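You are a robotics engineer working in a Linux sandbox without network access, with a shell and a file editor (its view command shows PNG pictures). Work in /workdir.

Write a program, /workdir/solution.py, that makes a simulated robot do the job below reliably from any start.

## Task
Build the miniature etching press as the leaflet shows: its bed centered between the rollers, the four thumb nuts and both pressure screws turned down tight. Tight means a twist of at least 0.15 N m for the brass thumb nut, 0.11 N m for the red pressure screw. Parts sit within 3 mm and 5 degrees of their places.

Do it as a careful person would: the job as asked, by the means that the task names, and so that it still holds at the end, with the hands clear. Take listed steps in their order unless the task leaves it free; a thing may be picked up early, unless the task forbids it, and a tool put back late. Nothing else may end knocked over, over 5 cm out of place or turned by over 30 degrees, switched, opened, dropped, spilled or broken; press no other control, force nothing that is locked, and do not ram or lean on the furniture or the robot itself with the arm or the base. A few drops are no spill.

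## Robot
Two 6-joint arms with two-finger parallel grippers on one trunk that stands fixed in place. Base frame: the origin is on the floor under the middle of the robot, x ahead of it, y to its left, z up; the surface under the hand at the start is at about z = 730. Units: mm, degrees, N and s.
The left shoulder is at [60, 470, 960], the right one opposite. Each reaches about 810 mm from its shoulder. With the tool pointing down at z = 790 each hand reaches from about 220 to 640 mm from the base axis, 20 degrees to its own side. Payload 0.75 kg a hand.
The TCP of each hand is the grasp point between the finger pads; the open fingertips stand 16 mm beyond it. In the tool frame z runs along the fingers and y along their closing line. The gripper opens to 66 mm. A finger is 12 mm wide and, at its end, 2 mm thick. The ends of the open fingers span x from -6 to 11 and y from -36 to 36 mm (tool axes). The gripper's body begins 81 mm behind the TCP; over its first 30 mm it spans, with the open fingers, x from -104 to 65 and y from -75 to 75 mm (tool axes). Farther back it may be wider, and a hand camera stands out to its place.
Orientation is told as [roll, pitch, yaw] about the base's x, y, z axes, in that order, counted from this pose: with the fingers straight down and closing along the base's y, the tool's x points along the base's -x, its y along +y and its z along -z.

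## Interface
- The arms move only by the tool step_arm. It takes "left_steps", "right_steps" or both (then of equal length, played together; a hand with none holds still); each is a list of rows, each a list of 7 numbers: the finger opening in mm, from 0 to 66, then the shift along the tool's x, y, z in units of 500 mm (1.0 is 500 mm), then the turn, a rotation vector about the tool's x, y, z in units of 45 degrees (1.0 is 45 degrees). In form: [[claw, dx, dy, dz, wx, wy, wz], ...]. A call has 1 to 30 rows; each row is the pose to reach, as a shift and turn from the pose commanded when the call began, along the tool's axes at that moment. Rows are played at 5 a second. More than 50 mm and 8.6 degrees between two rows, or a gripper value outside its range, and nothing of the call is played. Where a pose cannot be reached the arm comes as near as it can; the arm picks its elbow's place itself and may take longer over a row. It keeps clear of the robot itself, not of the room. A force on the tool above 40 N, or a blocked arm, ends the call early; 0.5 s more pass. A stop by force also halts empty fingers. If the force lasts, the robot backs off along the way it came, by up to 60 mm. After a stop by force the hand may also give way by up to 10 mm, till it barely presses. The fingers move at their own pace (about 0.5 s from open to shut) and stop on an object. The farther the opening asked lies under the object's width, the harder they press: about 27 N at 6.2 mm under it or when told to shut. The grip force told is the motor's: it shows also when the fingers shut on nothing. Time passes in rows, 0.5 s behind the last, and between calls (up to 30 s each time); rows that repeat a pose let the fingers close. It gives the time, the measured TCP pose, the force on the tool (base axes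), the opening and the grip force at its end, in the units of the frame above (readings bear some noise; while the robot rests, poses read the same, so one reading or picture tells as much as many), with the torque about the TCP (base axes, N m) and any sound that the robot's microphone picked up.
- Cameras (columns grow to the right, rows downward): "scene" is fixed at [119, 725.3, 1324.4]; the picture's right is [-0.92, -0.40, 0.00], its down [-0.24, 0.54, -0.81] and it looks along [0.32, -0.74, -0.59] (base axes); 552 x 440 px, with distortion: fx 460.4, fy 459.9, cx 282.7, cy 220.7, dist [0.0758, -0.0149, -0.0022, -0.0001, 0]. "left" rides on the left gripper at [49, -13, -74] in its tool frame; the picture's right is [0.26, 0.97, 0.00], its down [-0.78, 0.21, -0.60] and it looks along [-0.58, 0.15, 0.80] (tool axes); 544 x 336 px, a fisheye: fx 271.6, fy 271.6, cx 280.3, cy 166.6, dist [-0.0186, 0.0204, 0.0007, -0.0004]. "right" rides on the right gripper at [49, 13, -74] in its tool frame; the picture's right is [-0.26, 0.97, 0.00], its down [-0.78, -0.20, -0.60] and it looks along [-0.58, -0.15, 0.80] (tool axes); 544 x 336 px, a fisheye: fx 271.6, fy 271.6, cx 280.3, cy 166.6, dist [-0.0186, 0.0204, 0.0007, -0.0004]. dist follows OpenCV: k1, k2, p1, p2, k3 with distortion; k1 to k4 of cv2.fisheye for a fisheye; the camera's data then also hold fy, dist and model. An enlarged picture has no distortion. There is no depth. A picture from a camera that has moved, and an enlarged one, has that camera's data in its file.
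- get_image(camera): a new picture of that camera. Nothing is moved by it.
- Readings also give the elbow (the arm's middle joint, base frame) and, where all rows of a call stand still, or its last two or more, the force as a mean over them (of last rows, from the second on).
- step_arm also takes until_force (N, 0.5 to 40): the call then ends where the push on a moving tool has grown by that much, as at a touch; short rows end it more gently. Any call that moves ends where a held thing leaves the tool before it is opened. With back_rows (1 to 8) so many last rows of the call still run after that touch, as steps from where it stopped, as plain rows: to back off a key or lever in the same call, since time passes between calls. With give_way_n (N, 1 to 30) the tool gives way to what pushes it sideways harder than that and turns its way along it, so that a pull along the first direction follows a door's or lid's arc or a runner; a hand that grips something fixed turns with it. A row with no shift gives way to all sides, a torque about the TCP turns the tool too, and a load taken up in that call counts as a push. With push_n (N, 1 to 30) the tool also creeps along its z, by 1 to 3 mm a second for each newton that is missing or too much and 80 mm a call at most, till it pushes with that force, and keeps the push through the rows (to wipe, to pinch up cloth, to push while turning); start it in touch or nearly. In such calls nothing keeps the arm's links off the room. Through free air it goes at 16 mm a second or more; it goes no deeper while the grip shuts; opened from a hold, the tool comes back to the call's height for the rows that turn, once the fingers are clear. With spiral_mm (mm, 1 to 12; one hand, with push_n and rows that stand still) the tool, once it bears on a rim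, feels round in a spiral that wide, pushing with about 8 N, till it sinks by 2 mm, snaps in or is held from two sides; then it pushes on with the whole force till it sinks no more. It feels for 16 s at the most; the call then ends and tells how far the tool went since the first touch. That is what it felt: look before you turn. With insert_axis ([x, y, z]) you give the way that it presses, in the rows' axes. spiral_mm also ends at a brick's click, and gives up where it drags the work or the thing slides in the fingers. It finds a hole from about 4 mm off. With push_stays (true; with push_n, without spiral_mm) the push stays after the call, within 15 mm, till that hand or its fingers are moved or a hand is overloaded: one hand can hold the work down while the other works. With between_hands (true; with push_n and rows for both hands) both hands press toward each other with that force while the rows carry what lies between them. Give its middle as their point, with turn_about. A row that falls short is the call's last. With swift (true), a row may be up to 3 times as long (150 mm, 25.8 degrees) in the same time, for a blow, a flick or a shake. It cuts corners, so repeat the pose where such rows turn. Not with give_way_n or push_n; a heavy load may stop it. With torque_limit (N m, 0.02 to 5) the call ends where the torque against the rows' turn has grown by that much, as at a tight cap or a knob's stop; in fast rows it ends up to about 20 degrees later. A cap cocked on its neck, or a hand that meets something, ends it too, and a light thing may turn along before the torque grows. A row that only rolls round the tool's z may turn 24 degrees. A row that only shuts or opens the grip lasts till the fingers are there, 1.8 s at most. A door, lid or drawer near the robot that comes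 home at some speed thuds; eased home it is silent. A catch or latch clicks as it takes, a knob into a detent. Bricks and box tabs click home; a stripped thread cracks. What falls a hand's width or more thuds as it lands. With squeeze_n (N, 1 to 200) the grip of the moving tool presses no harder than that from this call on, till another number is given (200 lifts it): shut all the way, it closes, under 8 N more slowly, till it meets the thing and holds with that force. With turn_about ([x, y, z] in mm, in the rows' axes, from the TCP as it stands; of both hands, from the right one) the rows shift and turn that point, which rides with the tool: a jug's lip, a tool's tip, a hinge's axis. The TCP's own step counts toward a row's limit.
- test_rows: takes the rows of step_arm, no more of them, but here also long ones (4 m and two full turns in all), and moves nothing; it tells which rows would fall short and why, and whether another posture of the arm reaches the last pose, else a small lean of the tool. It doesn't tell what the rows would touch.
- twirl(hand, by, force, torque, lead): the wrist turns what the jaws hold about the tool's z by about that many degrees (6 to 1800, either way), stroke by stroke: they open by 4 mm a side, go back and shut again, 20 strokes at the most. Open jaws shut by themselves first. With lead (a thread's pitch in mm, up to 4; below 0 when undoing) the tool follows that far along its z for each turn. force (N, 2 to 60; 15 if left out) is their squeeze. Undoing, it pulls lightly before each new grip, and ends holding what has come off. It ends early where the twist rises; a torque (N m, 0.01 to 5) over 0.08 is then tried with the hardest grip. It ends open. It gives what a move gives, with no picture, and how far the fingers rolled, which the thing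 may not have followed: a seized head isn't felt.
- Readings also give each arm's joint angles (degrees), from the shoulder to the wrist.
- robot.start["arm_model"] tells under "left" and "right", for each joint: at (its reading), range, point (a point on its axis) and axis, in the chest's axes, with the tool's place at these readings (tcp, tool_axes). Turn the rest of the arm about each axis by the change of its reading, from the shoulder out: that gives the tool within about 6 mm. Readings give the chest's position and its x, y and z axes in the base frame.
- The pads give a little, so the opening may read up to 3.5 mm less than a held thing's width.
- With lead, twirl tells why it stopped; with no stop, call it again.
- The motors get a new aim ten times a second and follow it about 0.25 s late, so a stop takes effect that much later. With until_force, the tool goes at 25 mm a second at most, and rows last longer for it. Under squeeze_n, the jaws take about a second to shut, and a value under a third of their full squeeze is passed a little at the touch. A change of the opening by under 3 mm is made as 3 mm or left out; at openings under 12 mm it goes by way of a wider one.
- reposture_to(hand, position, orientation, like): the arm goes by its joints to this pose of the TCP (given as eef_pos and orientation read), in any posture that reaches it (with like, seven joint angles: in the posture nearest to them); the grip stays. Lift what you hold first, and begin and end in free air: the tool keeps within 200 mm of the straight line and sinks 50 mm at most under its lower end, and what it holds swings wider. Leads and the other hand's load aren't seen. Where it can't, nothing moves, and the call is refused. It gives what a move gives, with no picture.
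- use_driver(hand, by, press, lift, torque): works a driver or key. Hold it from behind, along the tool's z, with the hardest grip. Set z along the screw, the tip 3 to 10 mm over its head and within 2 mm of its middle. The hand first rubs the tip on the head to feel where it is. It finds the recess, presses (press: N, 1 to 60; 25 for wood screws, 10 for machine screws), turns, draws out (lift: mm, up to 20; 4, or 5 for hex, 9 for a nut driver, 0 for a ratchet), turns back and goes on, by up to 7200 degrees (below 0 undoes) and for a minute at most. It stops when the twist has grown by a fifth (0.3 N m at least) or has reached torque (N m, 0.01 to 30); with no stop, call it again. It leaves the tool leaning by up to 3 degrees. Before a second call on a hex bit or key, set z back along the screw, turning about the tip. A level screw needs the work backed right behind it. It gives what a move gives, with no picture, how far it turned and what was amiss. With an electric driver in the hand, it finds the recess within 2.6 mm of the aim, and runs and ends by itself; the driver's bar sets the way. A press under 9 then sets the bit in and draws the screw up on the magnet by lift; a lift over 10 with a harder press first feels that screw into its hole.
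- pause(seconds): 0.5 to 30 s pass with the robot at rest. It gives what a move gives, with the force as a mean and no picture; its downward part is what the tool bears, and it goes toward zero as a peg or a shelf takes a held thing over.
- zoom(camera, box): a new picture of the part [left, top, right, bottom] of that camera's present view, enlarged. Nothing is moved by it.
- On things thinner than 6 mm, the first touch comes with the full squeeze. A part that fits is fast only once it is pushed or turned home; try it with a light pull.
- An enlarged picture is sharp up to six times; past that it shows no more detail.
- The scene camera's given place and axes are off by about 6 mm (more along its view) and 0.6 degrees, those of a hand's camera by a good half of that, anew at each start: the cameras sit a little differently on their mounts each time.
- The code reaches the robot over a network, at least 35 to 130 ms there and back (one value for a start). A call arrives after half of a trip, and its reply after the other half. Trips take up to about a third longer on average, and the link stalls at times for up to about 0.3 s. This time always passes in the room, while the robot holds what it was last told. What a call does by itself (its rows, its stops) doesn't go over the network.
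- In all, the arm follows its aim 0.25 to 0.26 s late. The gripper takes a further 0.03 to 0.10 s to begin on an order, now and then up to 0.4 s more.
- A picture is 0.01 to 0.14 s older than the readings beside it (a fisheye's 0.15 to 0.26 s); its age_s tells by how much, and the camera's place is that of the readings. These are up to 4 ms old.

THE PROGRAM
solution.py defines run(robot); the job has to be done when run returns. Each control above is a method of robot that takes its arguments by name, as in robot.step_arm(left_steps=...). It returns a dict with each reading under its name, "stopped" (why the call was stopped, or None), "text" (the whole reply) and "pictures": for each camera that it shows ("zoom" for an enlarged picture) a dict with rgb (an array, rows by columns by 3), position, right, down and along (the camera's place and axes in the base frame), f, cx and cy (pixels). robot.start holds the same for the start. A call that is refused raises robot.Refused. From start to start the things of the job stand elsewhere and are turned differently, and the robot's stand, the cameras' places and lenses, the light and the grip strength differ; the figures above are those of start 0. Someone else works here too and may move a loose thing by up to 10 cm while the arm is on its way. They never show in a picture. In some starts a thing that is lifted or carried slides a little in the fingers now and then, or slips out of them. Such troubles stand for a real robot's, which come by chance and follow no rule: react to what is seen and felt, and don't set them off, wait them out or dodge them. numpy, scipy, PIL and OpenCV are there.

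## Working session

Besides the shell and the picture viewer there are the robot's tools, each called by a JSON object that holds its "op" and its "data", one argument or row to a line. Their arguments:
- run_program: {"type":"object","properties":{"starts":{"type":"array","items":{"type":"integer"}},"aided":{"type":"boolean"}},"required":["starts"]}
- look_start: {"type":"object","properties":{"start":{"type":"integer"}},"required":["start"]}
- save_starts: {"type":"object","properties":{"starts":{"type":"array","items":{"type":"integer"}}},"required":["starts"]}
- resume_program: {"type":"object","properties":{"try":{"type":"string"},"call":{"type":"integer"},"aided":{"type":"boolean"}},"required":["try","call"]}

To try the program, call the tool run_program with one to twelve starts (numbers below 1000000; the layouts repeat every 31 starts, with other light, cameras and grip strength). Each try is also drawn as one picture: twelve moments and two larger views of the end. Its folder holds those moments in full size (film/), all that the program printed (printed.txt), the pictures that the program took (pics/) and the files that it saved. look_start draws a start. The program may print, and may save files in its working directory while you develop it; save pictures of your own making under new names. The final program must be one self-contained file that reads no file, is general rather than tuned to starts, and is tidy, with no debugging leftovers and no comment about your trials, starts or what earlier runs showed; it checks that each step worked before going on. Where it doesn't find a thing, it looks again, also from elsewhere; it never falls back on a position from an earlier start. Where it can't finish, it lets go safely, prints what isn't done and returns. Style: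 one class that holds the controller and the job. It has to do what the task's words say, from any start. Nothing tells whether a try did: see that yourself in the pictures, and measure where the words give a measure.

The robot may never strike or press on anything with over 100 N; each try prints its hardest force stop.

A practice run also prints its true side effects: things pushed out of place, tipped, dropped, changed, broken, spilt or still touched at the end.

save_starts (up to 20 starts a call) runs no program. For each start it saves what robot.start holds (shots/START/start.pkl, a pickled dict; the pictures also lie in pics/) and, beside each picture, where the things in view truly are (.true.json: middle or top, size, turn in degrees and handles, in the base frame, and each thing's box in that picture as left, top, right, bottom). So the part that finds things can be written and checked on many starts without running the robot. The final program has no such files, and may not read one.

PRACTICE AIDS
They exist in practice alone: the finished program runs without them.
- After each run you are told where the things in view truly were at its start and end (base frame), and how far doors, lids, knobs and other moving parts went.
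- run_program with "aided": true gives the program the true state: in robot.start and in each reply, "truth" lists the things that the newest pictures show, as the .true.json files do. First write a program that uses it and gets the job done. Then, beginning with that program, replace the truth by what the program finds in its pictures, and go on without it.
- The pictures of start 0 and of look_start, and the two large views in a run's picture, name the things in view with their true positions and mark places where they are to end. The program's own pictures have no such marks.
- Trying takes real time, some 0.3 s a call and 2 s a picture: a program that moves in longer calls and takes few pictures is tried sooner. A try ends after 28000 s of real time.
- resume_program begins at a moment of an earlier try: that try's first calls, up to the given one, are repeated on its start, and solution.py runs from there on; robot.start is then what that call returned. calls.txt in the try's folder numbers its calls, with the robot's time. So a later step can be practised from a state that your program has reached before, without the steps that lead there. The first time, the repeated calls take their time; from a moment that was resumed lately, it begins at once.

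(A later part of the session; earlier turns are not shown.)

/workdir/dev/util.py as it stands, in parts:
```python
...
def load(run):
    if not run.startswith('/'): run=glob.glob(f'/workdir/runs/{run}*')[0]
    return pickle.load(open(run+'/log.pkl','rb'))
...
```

```bash
cd /workdir; cat src/g_job.py; cat build.sh dev/harness.py dev/full.py dev/nt.sh dev/ed.py dev/refit.py dev/x15.py
```

```text
    # ------------------------------------------------------------ turning nuts and screws down

    def roll(self, arm, degrees, pace=23., sinking=0., **options):
        """Sets the opening, then rolls the tool about its own axis; tells whether a rising twist ended that."""
        turns = np.linspace(0, degrees, int(abs(degrees) / pace) + 2)
        rows = [[float(arm.opening), 0, 0, sinking / 500, 0, 0, turn / 45] for turn in turns]
        reply = self.call('step_arm', **{arm.name + '_steps': rows}, **options)
        try:
            self.follow(arm, arm.command @ shift(z=sinking) @ rot('z', degrees), reply)
        except RuntimeError:
            if 'torque grew' not in (reply['stopped'] or ''):
                raise
        return bool(reply['stopped'])

    def roll_left(self, arm):
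        """How far the wrist can still turn a thread down."""
        return STROKE / 2 + arm.side * self.read_joints(arm)[5]

    def reach_head(self, thing):
        plan = self.plan(thing, thing.kind.grasps, [(0., thing.pose)])
        if plan.cost == np.inf:
            raise RuntimeError('the %s is out of reach' % thing.kind.name)
        self.close_in(plan)
        return plan.arm

    def wind_back(self, arm, thing, seat, lift=0.):
        """Opens the fingers, rolls back for the next stroke and sees that they still stand round the head."""
        grasp = thing.kind.grasps[0]
        arm.opening = grasp.width + 13
        self.roll(arm, self.roll_left(arm) - STROKE, sinking=-lift)
        if self.see_seated(arm, thing, 3.):
            off = apply(inv(thing.pose) @ self.tool(arm), [0, 0, 16]) - apply(grasp.tool, [0, 0, 16])
            if norm(off[:2]) < 4 and (seat.pose - thing.seat)[2, 3] - 4 < off[2] < 4 and angle(-self.tool(arm)[:3, 2], UP) < 4:
                if off[2] > 1:
                    self.sink(arm, off[2], 0)
                return arm
        self.rise(arm, 40)
        return self.reach_head(thing)

    def twist_by(self, arm, degrees):
        """Rolls on a little and gives the torque against that, the wrist's own friction included."""
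        self.roll(arm, degrees, 4)
        return self.reading[arm.name + '_moment'][2]

    def tighten(self, arm, kind, opening):
        """Turns a head on till the fingers slip on it, and tells whether that twist was enough.

        No torque stop is used here, since the hand swings back after one and would loosen the thread.
        """
        idle, twists = np.mean([self.twist_by(arm, 6) for _ in range(3)]), []
        arm.opening = opening
        for _ in range(15):
            against = self.twist_by(arm, 6) - idle
            if twists or against > .08:
                twists.append(against)
            if len(twists) == 4:
                break
        self.set_opening(arm, kind.grasps[0].width + 13)
        return len(twists) == 4 and np.mean(twists[1:]) > 1.15 * kind.tight

    def turn_down(self, arm, thing, seat):
        """Turns a nut or screw down with a light grip till it bears, then tightens it."""
        light, bears = thing.kind.grasps[0].width - 4, False
        openings = iter([light - .5] * 2 * (thing.kind is SCREW))
        for _ in range(20):
            height, push = (thing.seat - seat.pose)[2, 3], 0.
            if bears and height < 4:
                if self.tighten(arm, thing.kind, next(openings, 0)):
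                    return arm
                bears = False
            elif self.roll_left(arm) > 40:
                arm.opening, push = light, 1.2 * (height > 5)
                bears = self.roll(arm, self.roll_left(arm), sinking=push, torque_limit=.08)
            arm = self.wind_back(arm, thing, seat, 0 if bears else push)
        raise RuntimeError("the %s doesn't come tight" % thing.kind.name)

    def sitter(self, seat):
        """The part that stands on this seat's thread, if any."""
        return next((thing for thing in self.things if thing.kind is seat.kind and thing.host is self.frame
                     and norm((thing.seat - seat.pose)[:2, 3]) < 4 and angle(thing.seat[:3, 2], UP) < 8), None)

    def screw_on(self, seat):
        """Sets a nut or screw on its thread, with the camera facing the frame, and turns it down tight."""
        thing = self.sitter(seat)
        if thing:
            arm = self.reach_head(thing)
        else:
            arm, place = self.fetch(seat), self.frame.pose @ seat.pose
            outward = (place - self.frame.pose)[:3, 3] * [1, 1, 0]
            arm.goal = min((place @ turn @ inv(arm.grip) for turn in SPINS),
                           key=lambda tool: self.strain(arm, tool) + angle(tool[:3, 0], outward) / 45) @ arm.grip
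            self.insert(arm, self.frame, seat)
            thing, arm.held = arm.held, None
            thing.host, thing.seat = self.frame, shift(z=seat.drop) @ seat.pose
            self.settle()
            if norm((self.tool(arm) - thing.pose)[:2, 3]) > 3 or angle(-self.tool(arm)[:3, 2], UP) > 3:
                arm = self.wind_back(arm, thing, seat)
        arm = self.turn_down(arm, thing, seat)
        self.rise(arm, 40)
        thing.done = self.is_seated(arm, thing, seat)
        if not thing.done:
            raise RuntimeError("the %s isn't down in its place" % seat.kind.name)

    # ------------------------------------------------------------ the job

    def recover(self, arm):
        """Gets a hand up and clear after something went wrong; it keeps only a part that it still holds."""
        if arm.held and not self.holds(arm):
            arm.held.pose = self.tool(arm) @ arm.grip
            self.forget(arm.held)
            arm.held = None
        if not arm.held and arm.opening < self.width(arm) + 3:
            self.set_opening(arm, min(self.width(arm) + 8, 66))
        if self.lowest(arm, self.tool(arm)) < CLEAR:
            self.rise(arm, CLEAR - self.lowest(arm, self.tool(arm)))

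    def persist(self, step, *arguments, tries=6):
        """Does a step, anew from a safe state whenever it goes wrong, and halfway also with a fresh look at the table."""
        for attempt in range(tries):
            try:
                for arm in self.arms if attempt else ():
                    self.recover(arm)
                if attempt == 3 and self.frame and not any(arm.held for arm in self.arms):
                    self.things = [thing for thing in self.things if thing is self.frame or thing.host is self.frame]
                    self.survey()
                return step(*arguments)
            except (RuntimeError, ValueError, self.robot.Refused) as error:
                trouble = self.failed(error)
        raise RuntimeError(trouble)

    def failed(self, error):
        return error

    def place_frame(self):
        """Brings the frame to where both hands reach it with the fingers straight down."""
        self.bring_frame(0, self.nearest_x())
        self.bring_frame(1, self.station(self.frame.pose)[1])

    def withdraw(self, arm):
        """Sets down what a hand still holds and takes it well away."""
        if arm.held:
            self.put_aside(arm)
        self.park(arm)

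    def build(self):
        """Does the steps in the leaflet's order, and tells what is left undone."""
        steps = [('find the frame', self.calibrate), ('find the parts', self.survey), ('bring the frame into reach', self.place_frame)]
        steps += [('put in a ' + seat.kind.name, self.lay, seat) for seat in LAID]
        steps += [('turn down a ' + seat.kind.name, self.screw_on, seat) for seat in SCREWED]
        try:
            while steps:
                self.persist(*steps[0][1:])
                steps.pop(0)
        except RuntimeError as error:
            print('Stopped: %s. Not done: %s.' % (error, '; '.join(step[0] for step in steps)))
        for arm in self.arms:
            try:
                self.recover(arm)
                self.persist(self.withdraw, arm, tries=3)
            except RuntimeError as error:
                print('The %s hand is not clear: %s.' % (arm.name, error))


def run(robot):
    PressBuilder(robot).build()
#!/bin/sh
cd /workdir; cat src/[a-z]_*.py > dev/lib.py
if [ -n "$1" ]; then cat dev/lib.py dev/harness.py dev/$1.py > solution.py; else cp dev/lib.py solution.py; fi
python3 -m py_compile solution.py


# ================================================================ DEV
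import pickle, time
np.set_printoptions(precision=2, suppress=True, linewidth=220)
class Dev(PressBuilder):
    def __init__(s, robot, path=None):
        if path: s.robot = robot; s.reading = robot.start; s.restore('/workdir/runs/%s.pkl' % path)
        else: super().__init__(robot); s.log = []; s.n = 0
        s.rec('start', {}, robot.start)
    def rec(s, name, kw, r):
        d = {k: v for k, v in r.items() if k != 'pictures'}
        d['pics'] = {c: {**{k: v for k, v in p.items() if k != 'rgb'}, 'png': cv2.imencode('.png', np.ascontiguousarray(p['rgb'][:, :, ::-1]))[1]} for c, p in (r.get('pictures') or {}).items()}
        s.log.append((s.n, name, kw, d, dict(belief=s.belief.copy(), arms={a.name: dict(eye=a.eye, command=a.command, droop=a.droop.copy(), grip=a.grip) for a in s.arms})))
    def call(s, control, **kw):
        t = time.time(); r = super().call(control, **kw); s.n += 1; s.rec(control, kw, r); s.log[-1][3]['real'] = time.time() - t
        if r.get('stopped') and 'torque_limit' not in kw: print(s.n, 'STOP', control, r['stopped']); s.note(s.n, 'STOP', r['stopped'])
        for l in r['text'].split('\n'):
            if re.search('sound|heard|thud|crack|click', l): s.note(s.n, 'SOUND', l)
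        return r
    def save(s): pickle.dump(s.log, open('log.pkl', 'wb'))
    def show(s, a, tag=''):
        L = s.reading; h = a.name
        print(s.n, tag, 't', L['t'], 'tool', s.tool(a)[:3, 3], 'dq', s.read_joints(a) - inverse(a.side, a.command), 'F', L[h + '_ft_force'], 'w', L[h + '_gripper_width'], L[h + '_gripper_force'])
    def draw(s, view, items, text=''):
        im = (255 * (view.rgb / 255.) ** .75).astype(np.uint8)
        for k, (shape, pose, bl) in enumerate(items):
            p, _, _ = visible(view, shape, pose, bl, 4)
            if len(p):
                for u in project(view, apply(pose, p)): cv2.circle(im, (int(u[0] * 16), int(u[1] * 16)), 12, [(255, 0, 0), (255, 255, 0), (255, 0, 255)][k % 3], -1, cv2.LINE_AA, 4)
        cv2.putText(im, text, (4, 20), 0, .65, (0, 0, 0), 4); cv2.putText(im, text, (4, 20), 0, .65, (255, 255, 0), 1)
        cv2.imwrite('v%04d.jpg' % s.n, im[:, :, ::-1])
    def trace(s, arm, view, found, thing, patch):
        t = '%s s%.2f n%d b%.2f i%.2f t%.2f w%.2f' % (thing.kind.name[:9], found.score, len(found.points), found.bare, found.inside, found.tint, found.whole)
        s.note(s.n, 'id', t, thing.pose[:3, 3]); s.draw(view, [(thing.kind.shape, found.pose, s.blockers(arm, thing))], t)
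    def absorb(s, arm, found, thing):
        old = s.camera(arm) @ found.pose
        c = super().absorb(arm, found, thing)
        s.note(s.n, 'absorb', arm.name, thing.kind.name, 'score %.2f chi %.1f' % (found.score, c), 'inn', untwist(inv(thing.pose) @ old), s.belief[arm.slots], s.belief[12:] if thing is s.frame else '')
        s.log[-1][4].setdefault('fits', []).append((arm.name, thing.kind.name, found.pose, found.information, found.score, s.read_joints(arm)))
        return c
    def note(s, *a):
        with open('notes.txt', 'a') as f: print(*a, file=f)
    def trace_held(s, arm, view, found):
        t = 'held %s s%.2f n%d' % (arm.held.kind.name[:9], found.score, len(found.points))
        s.note(s.n, t, 'change', untwist(inv(arm.grip) @ arm.eye @ found.pose), 'pos', (arm.eye @ found.pose)[:3, 3], 'w', s.width(arm))
        s.draw(view, [(arm.held.kind.shape, found.pose, s.blockers(arm, arm.held))], t)
    def recognise(s, arm, view, thing, poses, doubt, tilt=2.):
        f = super().recognise(arm, view, thing, poses, doubt, tilt)
        if f.score and (thing.host or any(thing is t for t in s.things)):
            t = '%s s%.2f n%d t%.2f b%.2f' % (thing.kind.name, f.score, len(f.points), f.tint, f.bare)
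            if f.good or s.knows(thing): s.draw(view, [(thing.kind.shape, f.pose, s.blockers(arm, thing))], t)
            s.note(s.n, 'see' if f.good else 'NOT SEEN', t, untwist(inv(poses[0]) @ s.camera(arm) @ f.pose))
        return f
    def hop(s, arm, pose, *a, **k):
        super().hop(arm, pose, *a, **k)
        s.note(s.n, 'hop err', (s.tool(arm) - pose)[:3, 3], untwist(inv(pose) @ s.tool(arm))[3:], 'droop', arm.droop)
    def sink(s, arm, depth, *a):
        p = s.tool(arm); r = super().sink(arm, depth, *a)
        s.note(s.n, 'sink %.1f short %.1f' % (depth, r), 'moved', (s.tool(arm) - p)[:3, 3], 'F', s.reading[arm.name + '_ft_force']); return r
    def take(s, plan):
        s.note(s.n, '-- take', plan.arm.name, plan.thing.kind.name, plan.thing.pose[:3, 3], 'cost %.1f' % plan.cost, 'tilt %.0f' % angle(-(plan.thing.pose @ plan.tool)[:3, 2], UP), 't', s.reading['t']); super().take(plan)
    def put_aside(s, arm):
        s.note(s.n, '-- aside', arm.held.kind.name); super().put_aside(arm); s.note(s.n, 'put at', arm.goal[:3, 3])
    def move_frame(s, way):
        s.note(s.n, '-- move frame', way); super().move_frame(way); s.note(s.n, 'frame at', s.belief[12:])
    def insert(s, arm, host, seat):
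        s.note(s.n, '-- insert', arm.name, seat.kind.name, seat.pose[:3, 3], 't', s.reading['t']); super().insert(arm, host, seat); s.note(s.n, 'inserted', s.miss(arm, host, seat))
    def failed(s, error):
        import traceback
        s.note(s.n, '!!!! FAILED', repr(error), 't', s.reading['t'], [f.name for f in traceback.extract_tb(error.__traceback__)][1:]); print(s.n, 'once more:', error); return error
    def persist(s, step, *a, **k):
        r = super().persist(step, *a, **k); s.mark(step.__name__ + ' ' + (a[0].kind.name if a and hasattr(a[0], 'kind') else '')); return r
    def roll(s, arm, deg, *a, **k):
        r = super().roll(arm, deg, *a, **k); R = s.reading; h = arm.name
        s.note(s.n, 'roll %.0f op %.0f' % (deg, arm.opening), a, k.get('torque_limit', ''), 't %.0f' % R['t'], 'tip', apply(inv(s.frame.pose) @ s.tool(arm), [0, 0, 16]), 'left %.0f' % s.roll_left(arm), 'F', R[h + '_ft_force'], 'Mz', R[h + '_moment'][2], 'w', R[h + '_gripper_width'], R[h + '_gripper_force'], R['stopped'] or '')
        return r
    def rise(s, arm, h):
        p = s.tool(arm); super().rise(arm, h); out = unit([*wrist(arm.side, p)[:2], 0]); d = (s.tool(arm) - p)[:3, 3]
        s.note(s.n, 'rise %.0f' % h, np.array([d @ out, d @ np.cross(UP, out), d[2]]))
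    def see_seated(s, arm, thing, doubt):
        r = super().see_seated(arm, thing, doubt)
        if thing.host is s.frame: s.note(s.n, 'see_seated', r, thing.kind.name, thing.seat[:3, 3], 'tilt %.1f' % angle(thing.seat[:3, 2], UP))
        return r
    def mark(s, name):
        state = {k: v for k, v in s.__dict__.items() if k not in ('robot', 'log', 'reading')}
        class Pk(pickle.Pickler):
            def persistent_id(self, o): return IDS.get(id(o))
        with open('state_%d.pkl' % s.n, 'wb') as f: Pk(f).dump(state)
        s.note(s.n, '==== MARK', name, 't', s.reading['t'])
    def restore(s, path):
        class Un(pickle.Unpickler):
            def persistent_load(self, k): return NAMED[k]
        s.__dict__.update(Un(open(path, 'rb')).load()); s.log = []
NAMED = {k.name: k for k in KINDS}; NAMED.update({'seat%d' % i: t for i, t in enumerate(LAID + SCREWED + HOLES)}); IDS = {id(v): k for k, v in NAMED.items()}
def run(robot):
    s=Dev(robot)
    try: s.build()
    finally: s.save()
#!/bin/sh
# notes of run $1 between calls $2 and $3 (brief unless $4)
awk -v a=$2 -v b=$3 '{n=($1+0>0)?$1+0:n} n>=a&&n<=b' runs/$1/notes.txt | if [ -z "$4" ]; then grep -v "absorb\|roll -"; else cat; fi | sed 's/np.float64//g; s/  */ /g' | cut -c1-${W:-190}
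def edit(p,*pairs):
    p='/workdir/'+p; s=open(p).read()
    for a,b in pairs:
        if isinstance(a,tuple):
            i=s.index(a[0]); j=s.index(a[1],i) if a[1] else len(s); s=s[:i]+b+s[j:]
        else:
            assert a in s,(p,a); s=s.replace(a,b)
    open(p,'w').write(s)
import sys,glob; sys.path.insert(0,'/workdir/dev')
exec(open('/workdir/dev/lib.py').read()); exec(open('/workdir/dev/harness.py').read())
from util import load,pics,mont
class Off(Dev):
    def note(s,*a): print(*a)
    def draw(s,view,items,text=''):
        im = (255 * (view.rgb / 255.) ** .75).astype(np.uint8)
        for k, (shape, pose, bl) in enumerate(items):
            p, _, _ = visible(view, shape, pose, bl, 4)
            for u in project(view, apply(pose, p)) if len(p) else (): cv2.circle(im, (int(u[0] * 16), int(u[1] * 16)), 12, [(255, 0, 0), (255, 255, 0), (255, 0, 255)][k % 3], -1, cv2.LINE_AA, 4)
        cv2.putText(im, text, (4, 20), 0, .65, (0, 0, 0), 4); cv2.putText(im, text, (4, 20), 0, .65, (255, 255, 0), 1); IMS.append(im)
IMS=[]; _L={}
def at(run,mark,n,held=None):
    """state at picture call n; held = kind held by the picture's arm"""
    d=glob.glob(f'/workdir/runs/{run}*')[0]
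    if run not in _L: _L[run]=load(run)
    L=_L[run]; s=Off.__new__(Off); s.restore(d+f'/state_{mark}.pkl' if isinstance(mark,int) else '/workdir/runs/'+mark+'.pkl')
    e=[e for e in L if e[0]==n][0]; p=pics([x for x in L if n-6<=x[0]<=n])[n]
    s.reading=p['read']; s.belief=e[4]['belief'].copy(); s.n=n; s.log=[e]; arm=s.left if p['cam']=='left' else s.right
    arm.grip=e[4]['arms'][arm.name]['grip']
    if held:
        arm.held=min((t for t in s.things if t.kind is held and not t.done),key=lambda t:0); arm.held.host=None
    s.settle()
    return s,arm,make_view(p)
def run(robot):
    s=Dev(robot,'028_start5/state_490')
    try:
        for seat in SCREWED[3],SCREWED[2],SCREWED[4]:
            s.persist(s.screw_on,seat,tries=2)
    except RuntimeError as e: print('gave up',e)
    finally: s.save()
```

```bash
cd /workdir; ls runs | tail -12; ls runs/037_start5 | grep -v "^v" | head -60; dev/nt.sh 037_start5 500 700 | head -120
```

```text
031_start5
032_start5
033_start5
034_start5
035_start5
036_start5
037_start0
037_start1
037_start16
037_start4
037_start5
037_start9
calls.txt
film
film.png
log.pkl
notes.txt
pics
printed.txt
solution.py
state_1073.pkl
state_1152.pkl
state_1155.pkl
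state_1158.pkl
state_225.pkl
state_266.pkl
state_330.pkl
state_37.pkl
state_389.pkl
state_452.pkl
state_496.pkl
state_538.pkl
state_643.pkl
state_679.pkl
state_711.pkl
state_796.pkl
state_875.pkl
state_935.pkl
state_94.pkl
state_996.pkl
502 see upper bearing s0.84 n268 t0.84 b0.13 [ 1.25 -1.89 -0.67 0.04 0.47 0.53]
504 hop err [1.04 1.07 0.35] [-0.24 -0.24 0.17] droop [-0.26 0.29 0.61 0.09 0.16 -0.5 ]
505 see upper bearing s0.78 n658 t0.86 b0.08 [-0.78 -0.05 -0.48 0.54 0.85 -0.03]
506 hop err [ 1.12 -0.57 1.19] [-0.1 -0.04 -0.25] droop [-0.29 0.24 0.49 0.06 0.26 -0.36]
507 see upper bearing s0.77 n633 t0.83 b0.09 [ 0.1 -0.08 0.07 0.95 0.57 0.05]
508 sink 11.1 short -1.5 moved [ -0.54 0.1 -12.59] F [-2.0, 3.3, 2.4]
510 rise 40 [ 0.67 0.88 38.48]
511 held upper bea s0.73 n545 change [-0.65 -0.43 -0.69 -0.18 0.48 -0.13] pos [ 3.66 0.43 19.96] w 18.3
511 -- insert left upper bearing [ 0. -42. 67.6] t 667.0
515 held upper bea s0.74 n572 change [-0.07 -0.06 -0.37 0.27 -0.21 0.25] pos [ 3.58 0.49 20.34] w 18.3
516 see frame s0.81 n177 t0.85 b0.00 [-0.36 0.74 2.1 -0.01 0.03 -0.35]
517 hop err [ 4.4 -0.91 -0.63] [ 0.5 -0.24 -0.14] droop [-0.33 0.87 -0.31 -0.05 0.28 -0.18]
518 held upper bea s0.72 n568 change [ 0.06 0.05 0.32 0.07 0.29 -0.06] pos [ 3.64 0.44 20.02] w 18.3
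519 see frame s0.78 n224 t0.77 b0.00 [ 0.04 -0.95 0.04 -0.14 -0.03 -0.09]
520 hop err [-0.15 1.23 -0.87] [0.08 0.01 0.13] droop [-0.36 0.6 0.3 -0.03 -0.1 -0.28]
521 hop err [-0.24 -0.19 0.53] [-0.12 0.02 0.04] droop [-0.34 0.69 0.08 -0.04 0.1 -0.28]
522 held upper bea s0.75 n563 change [-0.02 -0.04 -0.4 -0.16 -0.55 0.25] pos [ 3.61 0.48 20.42] w 18.3
523 see frame s0.82 n226 t0.75 b0.00 [ 0.18 0.09 -0.16 -0.03 0.05 0. ]
525 sink 7.2 short 2.6 moved [ 0.1 -0.68 -4.61] F [5.5, -8.0, 11.5]
526 rise 7 [ 0.2 -0.32 9.4 ]
527 hop err [-0.43 -0.26 -0.17] [ 0.1 0.14 -0.31] droop [-0.34 0.67 0.13 0.04 0.04 -0.14]
529 sink 6.8 short 2.6 moved [-0. -0.29 -4.2 ] F [5.4, -8.3, 11.8]
530 rise 7 [-0.3 0.04 7.7 ]
531 hop err [-0.73 0.15 -0.67] [-0. 0.04 0.09] droop [-0.32 0.6 0.33 0.06 -0.08 -0.16]
532 sink 6.3 short 0.3 moved [-0. 0.42 -6. ] F [-0.5, 1.8, 2.0]
534 sink 14.9 short 0.0 moved [ 0.5 -0.36 -14.91] F [1.1, -1.7, 2.6]
534 inserted [-0.14 0.18 7.01 -0.06 -0.27 -0.06]
536 rise 40 [ 0.13 0.51 40.49]
537 see frame s0.84 n207 t0.84 b0.00 [-0.16 0.38 0.51 -0.01 0.08 0.04]
538 see upper bearing s0.78 n404 t0.87 b0.00 [ 0.07 0.17 -0.02 1.59 0.37 0.03]
538 see upper bearing s0.87 n392 t0.92 b0.00 [-0.09 0.13 -0.43 -0.55 0.2 0. ]
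538 see_seated True upper bearing [ 0.09 -42.13 67.17] tilt 0.6
seated upper bearing 0.45649547397959045 0.5806303394559473 [-0.09 0.13 -0.43 -0.55 0.2 0. ]
538 ==== MARK lay upper bearing t 704.9
538 -- take left upper bearing [263.76 264.15 741. ] cost 0.5 tilt 10 t 704.9
542 see upper bearing s0.78 n225 t0.95 b0.02 [-0.75 -2.25 1.19 -0.3 0.39 0.25]
544 hop err [1.74 0.08 0.41] [ 0.02 -0.49 0.08] droop [-0.31 0.33 0.4 0.09 0.19 -0.45]
545 see upper bearing s0.84 n522 t0.82 b0.07 [-0.74 0.09 -1.72 -0.11 0.18 -0.08]
546 hop err [0.21 0.64 0.55] [-0.02 -0.12 -0.39] droop [-0.37 0.21 0.5 0.08 0.13 -0.27]
547 see upper bearing s0.86 n519 t0.84 b0.07 [ 0.29 -0.1 -0.44 -0.84 0.49 0.14]
548 sink 11.3 short 0.2 moved [ -0.06 -0.09 -11.07] F [-2.1, 3.7, 2.7]
550 rise 40 [ 2.01 0.67 40.25]
551 held upper bea s0.78 n382 change [ 0.67 0.18 -0.57 0.11 -0.61 0.23] pos [ 1.86 0.18 20.88] w 18.3
551 -- insert left upper bearing [ 0. 42. 67.6] t 723.2
555 held upper bea s0.78 n374 change [-0.07 -0.08 0.31 0.19 -0.24 -0.37] pos [ 1.98 0.1 20.59] w 18.3
556 see frame s0.82 n151 t0.88 b0.00 [-1.1 1. -0.43 0.1 0.27 -0. ]
557 hop err [ 4.64 -0.19 0.49] [ 0.52 -0.67 -0.63] droop [-0.28 0.44 0.22 -0.36 -0.01 0.48]
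558 held upper bea s0.77 n375 change [ 0.13 0.03 -0.33 -0.03 0.65 0.08] pos [ 1.79 0.13 20.89] w 18.3
559 see frame s0.82 n253 t0.86 b0.00 [-0.23 0.05 0.25 -0.03 -0.09 -0.04]
560 hop err [-0.08 0.09 -0.06] [0.11 0.14 0.03] droop [-0.31 0.42 0.27 -0.26 -0.05 0.4 ]
562 sink 7.0 short -1.0 moved [-0.09 -0.3 -7.98] F [1.3, 0.0, 2.3]
563 sink 13.6 short 11.3 moved [ 0.7 -0.39 -2.3 ] F [1.1, 2.7, 18.6]
564 rise 13 [ 0.41 0.07 13.66]
565 hop err [-0.07 -0.72 -0.06] [ 0.13 0.14 -0.07] droop [-0.32 0.47 0.2 -0.17 -0.05 0.4 ]
566 held upper bea s0.78 n378 change [ 0.02 0.09 -0.05 0.51 -0.23 0.24] pos [ 1.77 0.22 20.93] w 18.3
567 see frame s0.84 n246 t0.88 b0.00 [ 0.26 -0.23 -0.02 -0.06 -0.09 -0.02]
569 sink 6.9 short 4.3 moved [-0.2 -0.49 -2.6 ] F [-0.3, 1.4, 11.2]
570 rise 6 [1.04 0.27 5.89]
571 hop err [-1.17 0.72 0.16] [-0.17 -0.05 0.17] droop [-0.27 0.38 0.35 -0.23 -0.05 0.38]
572 hop err [ 0.64 -0.89 -0.53] [-0.07 -0.05 0.17] droop [-0.26 0.52 0.13 -0.27 0.04 0.33]
574 sink 6.5 short 4.2 moved [-0.3 0.01 -2.3 ] F [3.2, -3.3, 13.2]
575 rise 6 [-0.53 0.1 5.79]
576 hop err [ 0.14 0.02 -0.44] [-0.02 -0.16 -0.12] droop [-0.24 0.52 0.17 -0.34 -0.03 0.43]
577 held upper bea s0.79 n381 change [-0.01 0.04 0.22 0.15 -0.15 0.12] pos [ 1.82 0.26 20.72] w 18.3
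578 see frame s0.83 n235 t0.88 b0.00 [-0. 0.01 0.06 0.05 -0.08 0.04]
579 sink 6.7 short 0.4 moved [-0.39 -0.29 -6.28] F [0.8, -0.8, 2.3]
580 sink 15.0 short 9.7 moved [ 0.41 -0.19 -5.39] F [2.0, 0.2, 13.8]
581 rise 15 [-0.12 0.18 15.46]
582 hop err [0.69 0.77 0.67] [-0.06 0.02 -0.05] droop [-0.29 0.49 0.15 -0.36 0.05 0.41]
583 sink 7.7 short -0.4 moved [-0.79 -0.5 -8.07] F [1.9, -1.4, 1.9]
584 sink 14.2 short 9.7 moved [ 0.41 -0.69 -4.5 ] F [1.1, 1.5, 14.6]
585 rise 15 [-0.42 0.26 15.06]
586 hop err [-2.29 -2.03 0.38] [0.05 0.22 0.44] droop [-0.16 0.55 0.03 -0.24 0.13 0.29]
587 hop err [ 1.09 0.56 -0.03] [ 0.06 0.11 -0.15] droop [-0.25 0.56 0.01 -0.18 0.15 0.25]
588 held upper bea s0.78 n378 change [-0.01 -0.11 -0.06 -0.42 0.06 -0.07] pos [ 1.82 0.15 20.79] w 18.3
589 see frame s0.82 n236 t0.86 b0.00 [ 0.01 0.11 0.12 0.05 0.09 -0.05]
590 sink 6.8 short 0.1 moved [-0.79 -0.09 -6.78] F [0.1, -1.4, 2.6]
591 sink 14.7 short 9.5 moved [ 0.21 -0.49 -5.19] F [-0.4, 3.5, 13.6]
592 rise 15 [ 0.06 0.06 15.56]
593 hop err [0.14 0.54 0.42] [-0.23 -0.13 -0.04] droop [-0.24 0.56 -0.03 -0.3 0.26 0.33]
594 sink 7.4 short -0.2 moved [-0.09 -0.1 -7.58] F [1.1, -1.5, 2.6]
595 sink 14.4 short 9.7 moved [ 0.11 -0.59 -4.69] F [2.4, 0.0, 16.0]
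596 rise 15 [-0.56 -0.13 14.16]
597 hop err [ 1.05 -0.36 0.32] [ 0.08 -0.14 -0.04] droop [-0.26 0.58 -0.12 -0.35 0.25 0.35]
598 hop err [-0.96 0.55 0.42] [ 0.08 -0.04 -0.04] droop [-0.23 0.43 0.11 -0.34 0.13 0.38]
599 held upper bea s0.84 n385 change [ 0.1 0.16 -0.25 0.7 -0.15 -0.01] pos [ 1.68 0.31 21.02] w 18.3
600 see frame s0.84 n233 t0.88 b0.00 [-0.21 -0.37 0.23 -0.07 0.01 0.08]
601 hop err [-1.1 0.03 -0.9 ] [-0.04 0.18 -0.2 ] droop [-0.2 0.45 0.18 -0.26 0.1 0.47]
602 hop err [ 0.4 0.73 -0.3 ] [-0.1 0.09 0.1 ] droop [-0.25 0.47 0.18 -0.25 0.15 0.37]
603 sink 6.7 short 0.0 moved [ 0.11 -0.7 -6.68] F [1.2, -0.8, 2.5]
604 sink 14.6 short 9.1 moved [ 0.1 -0.2 -5.48] F [1.5, 0.5, 15.1]
605 rise 15 [-0.75 0.12 16.15]
606 hop err [ 0.6 0.03 -1.01] [ 0.15 -0.13 -0.19] droop [-0.27 0.47 0.27 -0.27 -0.03 0.43]
607 held upper bea s0.77 n380 change [-0.09 -0.14 0.36 -0.76 0.17 0.09] pos [ 1.83 0.17 20.69] w 18.3
608 see frame s0.83 n244 t0.87 b0.00 [ 0.14 0.37 -0. -0.03 -0.04 0.06]
610 sink 6.4 short 4.4 moved [-0.19 -0.7 -2. ] F [5.0, -2.8, 12.4]
611 rise 6 [-0.53 0.11 5.68]
612 hop err [-0.66 -0.29 0.39] [-0.05 -0.11 0.21] droop [-0.21 0.44 0.29 -0.33 -0.03 0.41]
613 sink 7.4 short 0.2 moved [ 0.11 -0.09 -7.18] F [0.9, -1.6, 2.2]
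614 sink 14.8 short 9.6 moved [ 0.5 -0.3 -5.19] F [3.3, -0.2, 15.4]
615 rise 15 [ 0.03 0.21 15.86]
616 hop err [-2.07 0.2 0.3 ] [-0.04 0.29 0.21] droop [-0.16 0.36 0.42 -0.2 -0. 0.3 ]
617 hop err [1.43 0.2 1.19] [ 0.02 -0.22 -0.18] droop [-0.2 0.33 0.34 -0.3 0.05 0.4 ]
618 held upper bea s0.79 n379 change [ 0.16 0.02 -0.19 0.23 -0.61 0. ] pos [ 1.65 0.19 20.84] w 18.3
619 see frame s0.82 n237 t0.88 b0.00 [ 0.3 -0.29 0.28 -0.04 -0.1 -0.01]
620 hop err [ 0.32 -1.11 -0.75] [0.1 0.12 0.15] droop [-0.21 0.46 0.18 -0.22 0.06 0.3 ]
621 hop err [-0.09 -0.01 0.35] [0.12 0.12 0.05] droop [-0.24 0.43 0.22 -0.14 0.04 0.22]
621 !!!! FAILED RuntimeError("the upper bearing doesn't go in") t 843.3 ['lay', 'insert', 'insert']
622 rise 64 [-1.29 0.4 64.55]
623 -- insert left upper bearing [ 0. 42. 67.6] t 847.1
626 held upper bea s0.80 n380 change [-0.16 -0.01 0.27 -0.01 0.15 -0.02] pos [ 1.86 0.17 20.6 ] w 18.3
627 see frame s0.87 n174 t0.90 b0.00 [-0.37 0.39 -0.56 0.14 0.23 -0.04]
628 hop err [ 4.48 -1.22 -0.48] [ 0.6 -0.37 -0.52] droop [-0.32 0.74 -0.09 -0.04 0.1 0.24]
629 held upper bea s0.77 n379 change [ 0.06 0. -0.1 -0.04 0.14 -0.06] pos [ 1.78 0.17 20.69] w 18.3
630 see frame s0.82 n275 t0.86 b0.00 [-0.28 -0.31 0.29 -0.13 -0.07 0.01]
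631 hop err [0.03 0.71 1.48] [-0.03 -0.17 0.03] droop [-0.31 0.6 0. -0.12 0.11 0.27]
632 sink 8.5 short -0.2 moved [-0.19 -0.2 -8.67] F [1.2, -1.5, 1.6]
633 sink 14.4 short 9.6 moved [ 0.4 -0.49 -4.8 ] F [0.7, 1.0, 12.2]
634 rise 15 [-1.14 -0.1 15.26]
635 hop err [-0.16 0.71 0.98] [-0.1 -0.06 -0.07] droop [-0.31 0.51 0.06 -0.18 0.17 0.33]
```

View /workdir/start0/pics/000_scene.png

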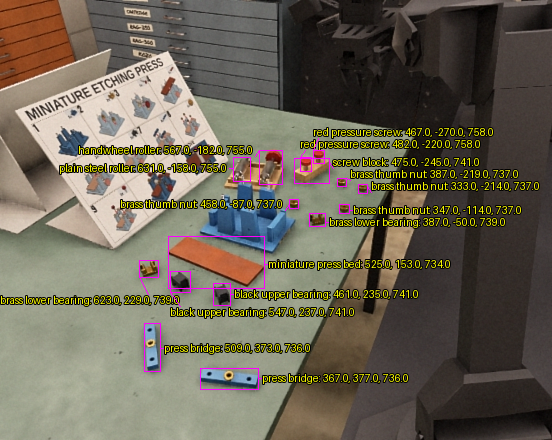

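```bash
cd /workdir; dev/nt.sh 037_start5 635 645; for r in 0 1 4 5 9 16; do echo == $r; grep -h "^seated" runs/037_start$r/notes.txt | sed 's/  */ /g' | awk '{print}' | cut -c1-150; done; cat runs/037_start5/printed.txt | tail -30
```

```text
635 hop err [-0.16 0.71 0.98] [-0.1 -0.06 -0.07] droop [-0.31 0.51 0.06 -0.18 0.17 0.33]
636 held upper bea s0.83 n385 change [ 0.02 0.13 -0.19 0.59 0.13 0.03] pos [ 1.73 0.31 20.88] w 18.3
637 see frame s0.84 n239 t0.88 b0.00 [ 0.08 0.09 -0.01 0.01 0.01 -0.08]
638 sink 7.8 short -0.5 moved [ 0.11 -0.2 -8.28] F [1.6, -1.4, 1.7]
639 sink 14.1 short -0.7 moved [ -0.39 -0.19 -14.86] F [0.0, 0.3, 2.8]
639 inserted [-0.55 0.37 6.26 0.59 0.12 0.19]
641 rise 40 [-0.38 0.1 41.49]
642 see frame s0.84 n228 t0.89 b0.00 [ 0.17 0.31 -0.29 0.04 -0.04 -0.07]
643 see upper bearing s0.78 n390 t0.89 b0.00 [-0.1 0.17 0.77 -0.22 0.27 0.45]
643 see upper bearing s0.79 n395 t0.89 b0.01 [-0.26 0.16 1.07 -0.24 0.81 0.54]
643 see_seated True upper bearing [-0.26 42.16 68.67] tilt 0.8
seated upper bearing 1.1136506900839729 0.9999258153763281 [-0.26 0.16 1.07 -0.24 0.81 0.54]
643 ==== MARK lay upper bearing t 870.9
643 -- take left bridge [572. 342.93 735. ] cost 1.0 tilt 10 t 870.9
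== 0
seated lower bearing 0.8219747776512605 0.9280293768649104 [ 0.08 0.27 0.77 -0. -0.76 0.53]
== 1
seated lower bearing 0.2816240981639053 0.8202001836274334 [ 0.18 -0.01 0.21 0.01 -0.77 -0.28]
seated lower bearing 1.222464685898174 1.3313243700667006 [ 0.53 -1.09 -0.15 -1.21 0.48 0.27]
seated handwheel roller 0.9235248003529358 0.44768869418584323 [-0.22 -0.3 0.84 -0.43 0. -0.11]
seated bed 3.1651564041977966 0.7453992278840683 [ 0.33 -2.35 -2.09 -0.48 -0.47 0.32]
seated bed 0.26568588863985854 0.5443822726669921 [ 0.05 0.04 0.26 -0.47 0.12 0.25]
seated plain roller 2.795131405340151 0.35924482958314574 [ 2.7 -0.58 0.44 -0.34 0. -0.13]
seated plain roller 3.2167993045761683 0.12884982613286072 [ 2.94 -1.11 0.71 0.11 -0. -0.07]
seated plain roller 2.6902999844543305 0.2126201577736919 [ 2.41 -0.65 -0.99 0.17 -0. -0.13]
seated plain roller 3.403784798556641 0.03848834965562401 [ 2.96 -1.43 0.87 -0.03 0. 0.03]
seated plain roller 1.4261974079444186 0.8479563162963488 [ 0.21 -1.03 -0.96 -0.4 0. -0.75]
seated upper bearing 1.806558698264785 0.5700652794794157 [ 0.32 -0.29 -1.75 -0.06 -0.39 0.41]
== 4
seated lower bearing 1.0011528721500305 0.7278716589580889 [ 0.5 -0.1 -0.86 0.28 0.29 0.61]
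seated lower bearing 0.5050955537528731 1.7632727953931164 [-0. -0.48 0.17 -1.32 1.05 -0.52]
== 5
seated lower bearing 0.13087344305188278 0.5206482838749988 [-0.01 0.01 -0.13 -0.43 -0.12 -0.27]
seated lower bearing 0.8713280271684026 0.5294105002314919 [ 0.59 -0.57 0.29 -0.44 0.25 0.15]
seated handwheel roller 0.8268024652294581 0.9215866855970486 [-0.16 0.52 0.63 -0.88 0. -0.26]
seated bed 0.8408456762833791 0.49830004903557895 [ 0.23 0.54 0.6 -0.04 -0.49 0.04]
seated plain roller 1.3455048121964635 0.6333588576359461 [ 1.21 0.34 -0.49 0. 0. -0.63]
seated upper bearing 0.45649547397959045 0.5806303394559473 [-0.09 0.13 -0.43 -0.55 0.2 0. ]
seated upper bearing 1.1136506900839729 0.9999258153763281 [-0.26 0.16 1.07 -0.24 0.81 0.54]
seated bridge 1.3286642764445995 0.22680618600797073 [ 0.92 0.71 0.64 0.19 -0.04 -0.12]
seated bridge 1.0047436208407352 0.9171624267080746 [-0.59 -0.14 0.8 -0.62 0.44 0.51]
seated thumb nut 0.6100573747170296 0.5731375563762108 [-0. -0.04 0.61 0.57 -0.06 0. ]
seated thumb nut 0.3703080095402631 0.48148032831639 [-0.19 -0.31 -0.06 0.44 0.19 0. ]
seated thumb nut 1.4970474128119493 0.48851562284534966 [ 0.21 0.07 1.48 0.44 -0.21 0. ]
seated thumb nut 0.7924644894736688 0.5014581809339931 [ 0.3 -0.16 0.72 -0.49 -0.09 -0. ]
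seated pressure screw 1.263856766737701 1.1868669084509897 [ 0.74 -0.37 0.96 -0.71 -0.95 -0. ]
seated pressure screw 1.6173000197701612 0.8223247863871466 [ 0.32 -0.71 1.42 0.32 0.76 -0. ]
== 9
seated lower bearing 1.6644239675568477 2.4015992155400743 [ 0.32 1.04 -1.26 2.16 1.05 0.04]
seated lower bearing 1.2886012622068066 0.5453296009057882 [ 0.34 -0.61 -1.08 0.06 0.12 0.53]
seated handwheel roller 1.4280932482857824 0.294493704363853 [-0.76 -0.92 -0.78 -0.29 -0. 0.04]
seated bed 0.3115386963246141 0.442394181077658 [ 0.2 -0.15 -0.19 -0.02 -0.4 -0.19]
== 16
seated lower bearing 0.5485349458399771 0.7291848147013331 [-0.23 0.28 -0.41 0.02 0.73 0.07]
seated lower bearing 1.6849940600574722 2.224089439342713 [-0.62 -0.92 -1.27 -2.15 0.18 0.56]
seated handwheel roller 0.9028042615934279 0.7048787751699997 [-0.69 0.11 0.57 -0.68 0. 0.19]
seated bed 0.7698814390609959 0.6466636265062559 [-0.27 0.72 -0.07 -0.15 -0.63 -0.01]
seated plain roller 2.5457779633757274 1.0816813215756425 [ 2.44 -0.41 0.6 1.01 -0. -0.38]
seated plain roller 3.216746772081032 0.8063816849962614 [ 2.85 -0.05 1.48 0.66 0. -0.46]
seated plain roller 2.4217737078709827 0.4005659808059002 [ 2.32 -0.05 -0.68 0.17 0. -0.36]
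seated plain roller 2.7480223876961563 0.0975730795016576 [ 2.64 -0.68 0.32 0.07 0. -0.06]
seated plain roller 1.0659565445732297 1.0254431054645436 [ 0.43 -0.97 -0.01 0.96 0. -0.35]
seated upper bearing 0.865942415341982 0.9555046968598723 [ 0.74 0.23 -0.38 0.61 -0.69 0.26]
seated upper bearing 0.4053193485970879 0.998997645323217 [-0.23 0.1 -0.32 0.85 -0.17 0.49]
seated bridge 0.25130198405287935 0.33815142830032285 [-0. -0.03 0.25 -0.28 -0.02 0.18]
seated bridge 0.5797287581921322 0.3829887122197375 [-0.39 0.37 0.23 0.08 -0.09 0.36]
seated thumb nut 0.6824709936355025 0.638926064605963 [-0.27 0.51 0.36 -0.29 -0.57 -0. ]
seated thumb nut 1.0844759232362688 0.28254606005646404 [-0.22 -0.34 -1.01 0.07 0.27 0. ]
seated thumb nut 1.3600237446637422 0.14273440787100375 [-0.41 -0.99 0.84 0.11 -0.09 -0. ]
seated thumb nut 1.4373143419811996 0.3146983566909754 [ 0.14 0.44 1.36 -0.05 -0.31 0. ]
seated pressure screw 0.4251847417965934 0.3064194483041204 [ 0.06 0. 0.42 -0.3 -0.08 0. ]
seated pressure screw 1.5010793670622669 0.7931211728770984 [ 0.07 -0.81 1.26 0.77 -0.21 -0. ]
337 once more: the handwheel roller is not where it was
621 once more: the upper bearing doesn't go in
```

```bash
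cd /workdir; dev/nt.sh 037_start5 452 497
```

```text
452 see bed s0.81 n199 t0.91 b0.00 [ 0.19 0.52 0.48 -0.04 -0.44 0.03]
452 see bed s0.82 n199 t0.91 b0.00 [ 0.23 0.54 0.6 -0.04 -0.49 0.04]
452 see_seated True bed [-0.23 -0.54 47.8 ] tilt 0.5
seated bed 0.8408456762833791 0.49830004903557895 [ 0.23 0.54 0.6 -0.04 -0.49 0.04]
452 ==== MARK lay bed t 594.7
452 -- take right plain roller [ 577.76 -114.7 755. ] cost 1.2 tilt 20 t 594.7
458 see roller rest s0.78 n220 t0.93 b0.07 [ 0.83 4.94 0.7 0.48 -0.42 -0.83]
459 see plain roller s0.88 n147 t0.50 b0.02 [-0.08 -0.41 -0.38 -0.06 0. 0.12]
461 hop err [-1.13 4.39 0.77] [ 0.35 -0.42 -0.63] droop [ 0.36 0.5 0.23 0.02 0.21 -0.32]
462 see roller rest s0.72 n149 t0.87 b0.13 [ 0.07 -0.38 0.05 -0.21 0.23 -0.02]
463 see plain roller s0.78 n139 t0.42 b0.02 [ 0.24 0.02 -0.28 0.02 -0. 0.1 ]
464 hop err [-3.11 -1.65 -3.69] [-0.52 0.19 -0.04] droop [ 0.37 0.39 0.81 0.07 0.06 -0.27]
465 see roller rest s0.75 n220 t0.92 b0.08 [-0.44 0.51 -0.1 0.05 -0.46 0.03]
466 see plain roller s0.75 n145 t0.50 b0.05 [-0.25 -0.46 -0.21 -0.13 0. 0.05]
467 hop err [1.82 1.54 1.09] [ 0.25 -0.22 -0.04] droop [ 0.36 0.57 0.37 0.13 0.12 -0.38]
468 see roller rest s0.76 n150 t0.85 b0.15 [ 0.58 -0.31 0.24 -0.34 0.51 0.04]
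469 see plain roller s0.78 n129 t0.49 b0.02 [ 0.28 0.01 -0.42 0.01 0. -0.03]
470 hop err [-0.05 -0.16 1.88] [ 0.27 -0.22 0.09] droop [ 0.35 0.26 0.79 0.11 -0.2 -0.31]
471 see roller rest s0.77 n150 t0.86 b0.15 [-0.03 -0.06 -0.04 -0.04 0.36 -0.01]
472 see plain roller s0.75 n134 t0.51 b0.04 [ 0.23 -0.55 -0.31 -0.14 -0. -0. ]
474 sink 22.4 short -0.1 moved [ -0.56 0.02 -22.54] F [-1.8, -1.8, 3.4]
476 rise 40 [-2.12 -0.66 33.63]
477 held plain rol s0.91 n133 change [ 0.23 0.73 -1.59 0.34 -0. -0.24] pos [ 2.28 -0.23 13.18] w 25.2
477 -- insert right plain roller [ 0. 0. 64.2] t 625.4
481 held plain rol s0.88 n134 change [ 0.1 0.21 -0.65 0.55 0. 0.14] pos [ 2.07 -0.33 13.82] w 25.2
482 see frame s0.78 n174 t0.85 b0.00 [-0.34 -0.94 -1.06 -0.05 0.48 -0.29]
483 hop err [-2.39 1.76 -4.07] [ 0.01 -0.09 -0.37] droop [ 0.3 0.83 0.51 0.05 -0.02 -0.08]
484 hop err [-0.44 1.31 1.5 ] [ 0.05 -0.15 0.04] droop [0.4 0.78 0.29 0.09 0.09 0.03]
485 held plain rol s0.87 n132 change [-0.27 -0.43 1.03 -0.78 -0. -0.03] pos [ 2.51 -0.06 12.81] w 25.2
486 see frame s0.77 n192 t0.87 b0.00 [-0.16 0.27 -0.3 -0.09 -0.3 0.43]
489 sink 7.5 short 0.6 moved [ 0.13 0.22 -6.89] F [-3.3, -3.2, 3.8]
492 sink 0.6 short 0.6 moved [0.66 1.23 0.02] F [-0.3, 1.5, 7.2]
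492 inserted [ 0.74 2.13 0.62 -0.24 -0.03 -0.49]
494 rise 40 [ 0.57 -0.74 41.11]
495 see frame s0.81 n199 t0.80 b0.00 [0.47 1. 0.6 0.78 0.18 0.23]
496 see plain roller s0.83 n153 t0.39 b0.00 [ 1.2 0.32 -0.37 -0.03 0. -0.61]
496 see plain roller s0.83 n153 t0.39 b0.00 [ 1.21 0.34 -0.49 0. 0. -0.63]
496 see_seated True plain roller [ 1.21 0.34 63.72] tilt 0.2
seated plain roller 1.3455048121964635 0.6333588576359461 [ 1.21 0.34 -0.49 0. 0. -0.63]
496 ==== MARK lay plain roller t 646.2
496 -- take left upper bearing [311.34 189.64 741. ] cost 1.1 tilt 0 t 646.2
```

```bash
cd /workdir; dev/nt.sh 037_start1 505 530 | head -40; cat > /tmp/a.py <<'E'
exec(open('dev/refit.py').read())
L=load('037_start1')
for n,name,kw,d,x in L[-12:]:
    print(n,name,{k:np.round(v,1).tolist() if k in('position','orientation','like') else '' for k,v in kw.items()},d.get('left_eef_pos'),d.get('left_orientation'),d.get('left_joint angles'),d.get('right_eef_pos'))
E
python3 /tmp/a.py; tail -22 runs/037_start1/calls.txt | cut -c1-330
```

```text
505 see frame s0.88 n228 t0.81 b0.00 [ 0.07 0.03 0.15 -0.05 -0.38 -0.03]
506 see upper bearing s0.81 n294 t0.78 b0.00 [ 0.08 -0.23 -0.92 -1.21 -0.36 0.18]
506 see upper bearing s0.84 n288 t0.82 b0.00 [ 0.32 -0.29 -1.75 -0.06 -0.39 0.41]
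506 see_seated True upper bearing [ -0.32 -41.71 65.85] tilt 0.4
seated upper bearing 1.806558698264785 0.5700652794794157 [ 0.32 -0.29 -1.75 -0.06 -0.39 0.41]
506 ==== MARK lay upper bearing t 635.3
506 -- take left upper bearing [738.68 253.88 741. ] cost 18.0 tilt 50 t 635.3
510 see upper bearing s0.83 n473 t0.78 b0.10 [-3.86 0.43 2.61 -0.25 2.17 0.12]
512 hop err [-2.6 3.33 -6.17] [ 0.23 -0.65 -0.63] droop [-0.14 0.56 1.14 0.09 0.19 0.16]
513 see upper bearing s0.80 n606 t0.68 b0.02 [ 0.91 0.56 0.02 -0.58 1. 0.34]
514 hop err [0.97 1.08 0.19] [ 0.14 -0.15 -0.01] droop [-0.18 0.63 0.92 -0.48 0.26 0.72]
515 see upper bearing s0.80 n596 t0.68 b0.08 [-0.25 0.12 -0.19 -0.31 1.06 -0.21]
516 hop err [ 0.09 0.16 -1.44] [-0.17 0.22 0.03] droop [-0.24 0.77 0.9 0.19 0.29 0. ]
517 see upper bearing s0.81 n606 t0.69 b0.06 [-0.15 -0.27 0.08 -0.03 1.12 -0.1 ]
519 sink 11.0 short -0.6 moved [ -0.19 0.19 -11.61] F [-8.1, 0.7, 5.8]
521 rise 40 [ 1.8 -0.25 42.05]
522 held upper bea s0.78 n537 change [-3.75 0.21 -0.45 0.75 1.17 0.45] pos [ 2.89 0.21 21.35] w 18.6
522 -- aside upper bearing
523 !!!! FAILED Refused('it found no way there; nothing moved') t 663.5 ['lay', 'fetch', 'relay', 'put_aside', 'put_aside', 'travel', 'swing', 'reposture', 'call', 'call', 'call', '_answer']
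524 -- aside upper bearing
525 !!!! FAILED Refused('it found no way there; nothing moved') t 665.9 ['lay', 'fetch', 'put_aside', 'put_aside', 'travel', 'swing', 'reposture', 'call', 'call', 'call', '_answer']
526 -- aside upper bearing
527 !!!! FAILED Refused('it found no way there; nothing moved') t 667.9 ['lay', 'fetch', 'put_aside', 'put_aside', 'travel', 'swing', 'reposture', 'call', 'call', 'call', '_answer']
528 -- aside upper bearing
529 !!!! FAILED Refused('it found no way there; nothing moved') t 669.8 ['lay', 'fetch', 'put_aside', 'put_aside', 'travel', 'swing', 'reposture', 'call', 'call', 'call', '_answer']
530 -- aside upper bearing
1136 step_arm {'left_steps': ''} [309.0, 11.7, 854.3] [1.5, -1.7, -89.2] [61.7, 38.3, 0.0, 72.0, -0.6, 67.5, -27.3] [316.8, -449.4, 950.5]
1137 step_arm {'left_steps': ''} [309.0, 12.2, 854.2] [1.7, -1.3, -95.5] [61.7, 38.3, 0.0, 72.1, -0.7, 67.6, -33.5] [316.8, -449.4, 950.5]
1138 step_arm {'left_steps': ''} [309.1, 10.9, 854.2] [1.7, -1.7, -95.9] [61.7, 38.3, 0.0, 72.1, -0.5, 67.3, -34.1] [316.8, -449.4, 950.5]
1139 step_arm {'left_steps': ''} [309.5, 9.8, 894.8] [1.8, -1.7, -96.0] [61.7, 36.0, 0.0, 68.2, -0.6, 73.5, -34.1] [316.8, -449.4, 950.5]
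1140 zoom {'camera': '', 'box': ''} None None None None
1141 zoom {'camera': '', 'box': ''} None None None None
1142 step_arm {'left_steps': ''} [309.4, 9.9, 895.9] [1.7, -1.6, -96.0] [61.7, 35.9, 0.0, 68.1, -0.6, 73.7, -34.1] [316.8, -449.4, 950.5]
1143 reposture_to {'hand': '', 'position': [343.1, 444.4, 960.3], 'orientation': [0.3, -5.5, 2.5], 'like': [5.9, -14.1, 0.0, 124.9, -1.2, 63.9, 9.0]} [342.0, 442.9, 954.7] [0.6, -4.2, 1.8] [6.4, -13.0, 0.0, 124.9, -1.3, 64.1, 8.6] [316.8, -449.3, 950.5]
1144 step_arm {'left_steps': ''} [341.9, 443.0, 954.8] [0.6, -4.3, 1.8] [6.3, -13.0, 0.0, 124.9, -1.3, 64.1, 8.7] [316.8, -449.4, 950.5]
1145 step_arm {'right_steps': ''} [341.9, 443.0, 954.8] [0.6, -4.3, 1.8] [6.3, -13.0, 0.0, 124.9, -1.3, 64.1, 8.7] [317.0, -449.9, 950.4]
1146 reposture_to {'hand': '', 'position': [321.0, -452.4, 956.9], 'orientation': [1.7, 0.3, 3.6], 'like': [2.6, -14.5, 0.0, 125.8, 1.8, 69.0, -1.6]} [341.9, 443.0, 954.8] [0.6, -4.3, 1.8] [6.3, -13.0, 0.0, 124.9, -1.3, 64.1, 8.7] [316.5, -451.8, 950.7]
1147 step_arm {'right_steps': ''} [341.9, 443.0, 954.8] [0.6, -4.3, 1.8] [6.3, -13.0, 0.0, 124.9, -1.3, 64.1, 8.7] [316.5, -451.8, 950.7]
519 658.1 s step_arm
520 659.1 s step_arm
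521 661.3 s step_arm
522 661.4 s zoom
523 663.5 s step_arm
524 665.0 s step_arm
525 665.9 s step_arm
526 667.1 s step_arm
527 667.9 s step_arm
528 668.9 s step_arm
529 669.8 s step_arm
530 670.7 s step_arm
531 671.5 s step_arm
532 672.5 s step_arm
533 673.4 s step_arm
534 674.4 s step_arm
535 675.3 s step_arm
536 676.1 s step_arm
537 677.1 s step_arm
538 678.1 s step_arm
539 678.9 s reposture_to
540 679.9 s step_arm
```

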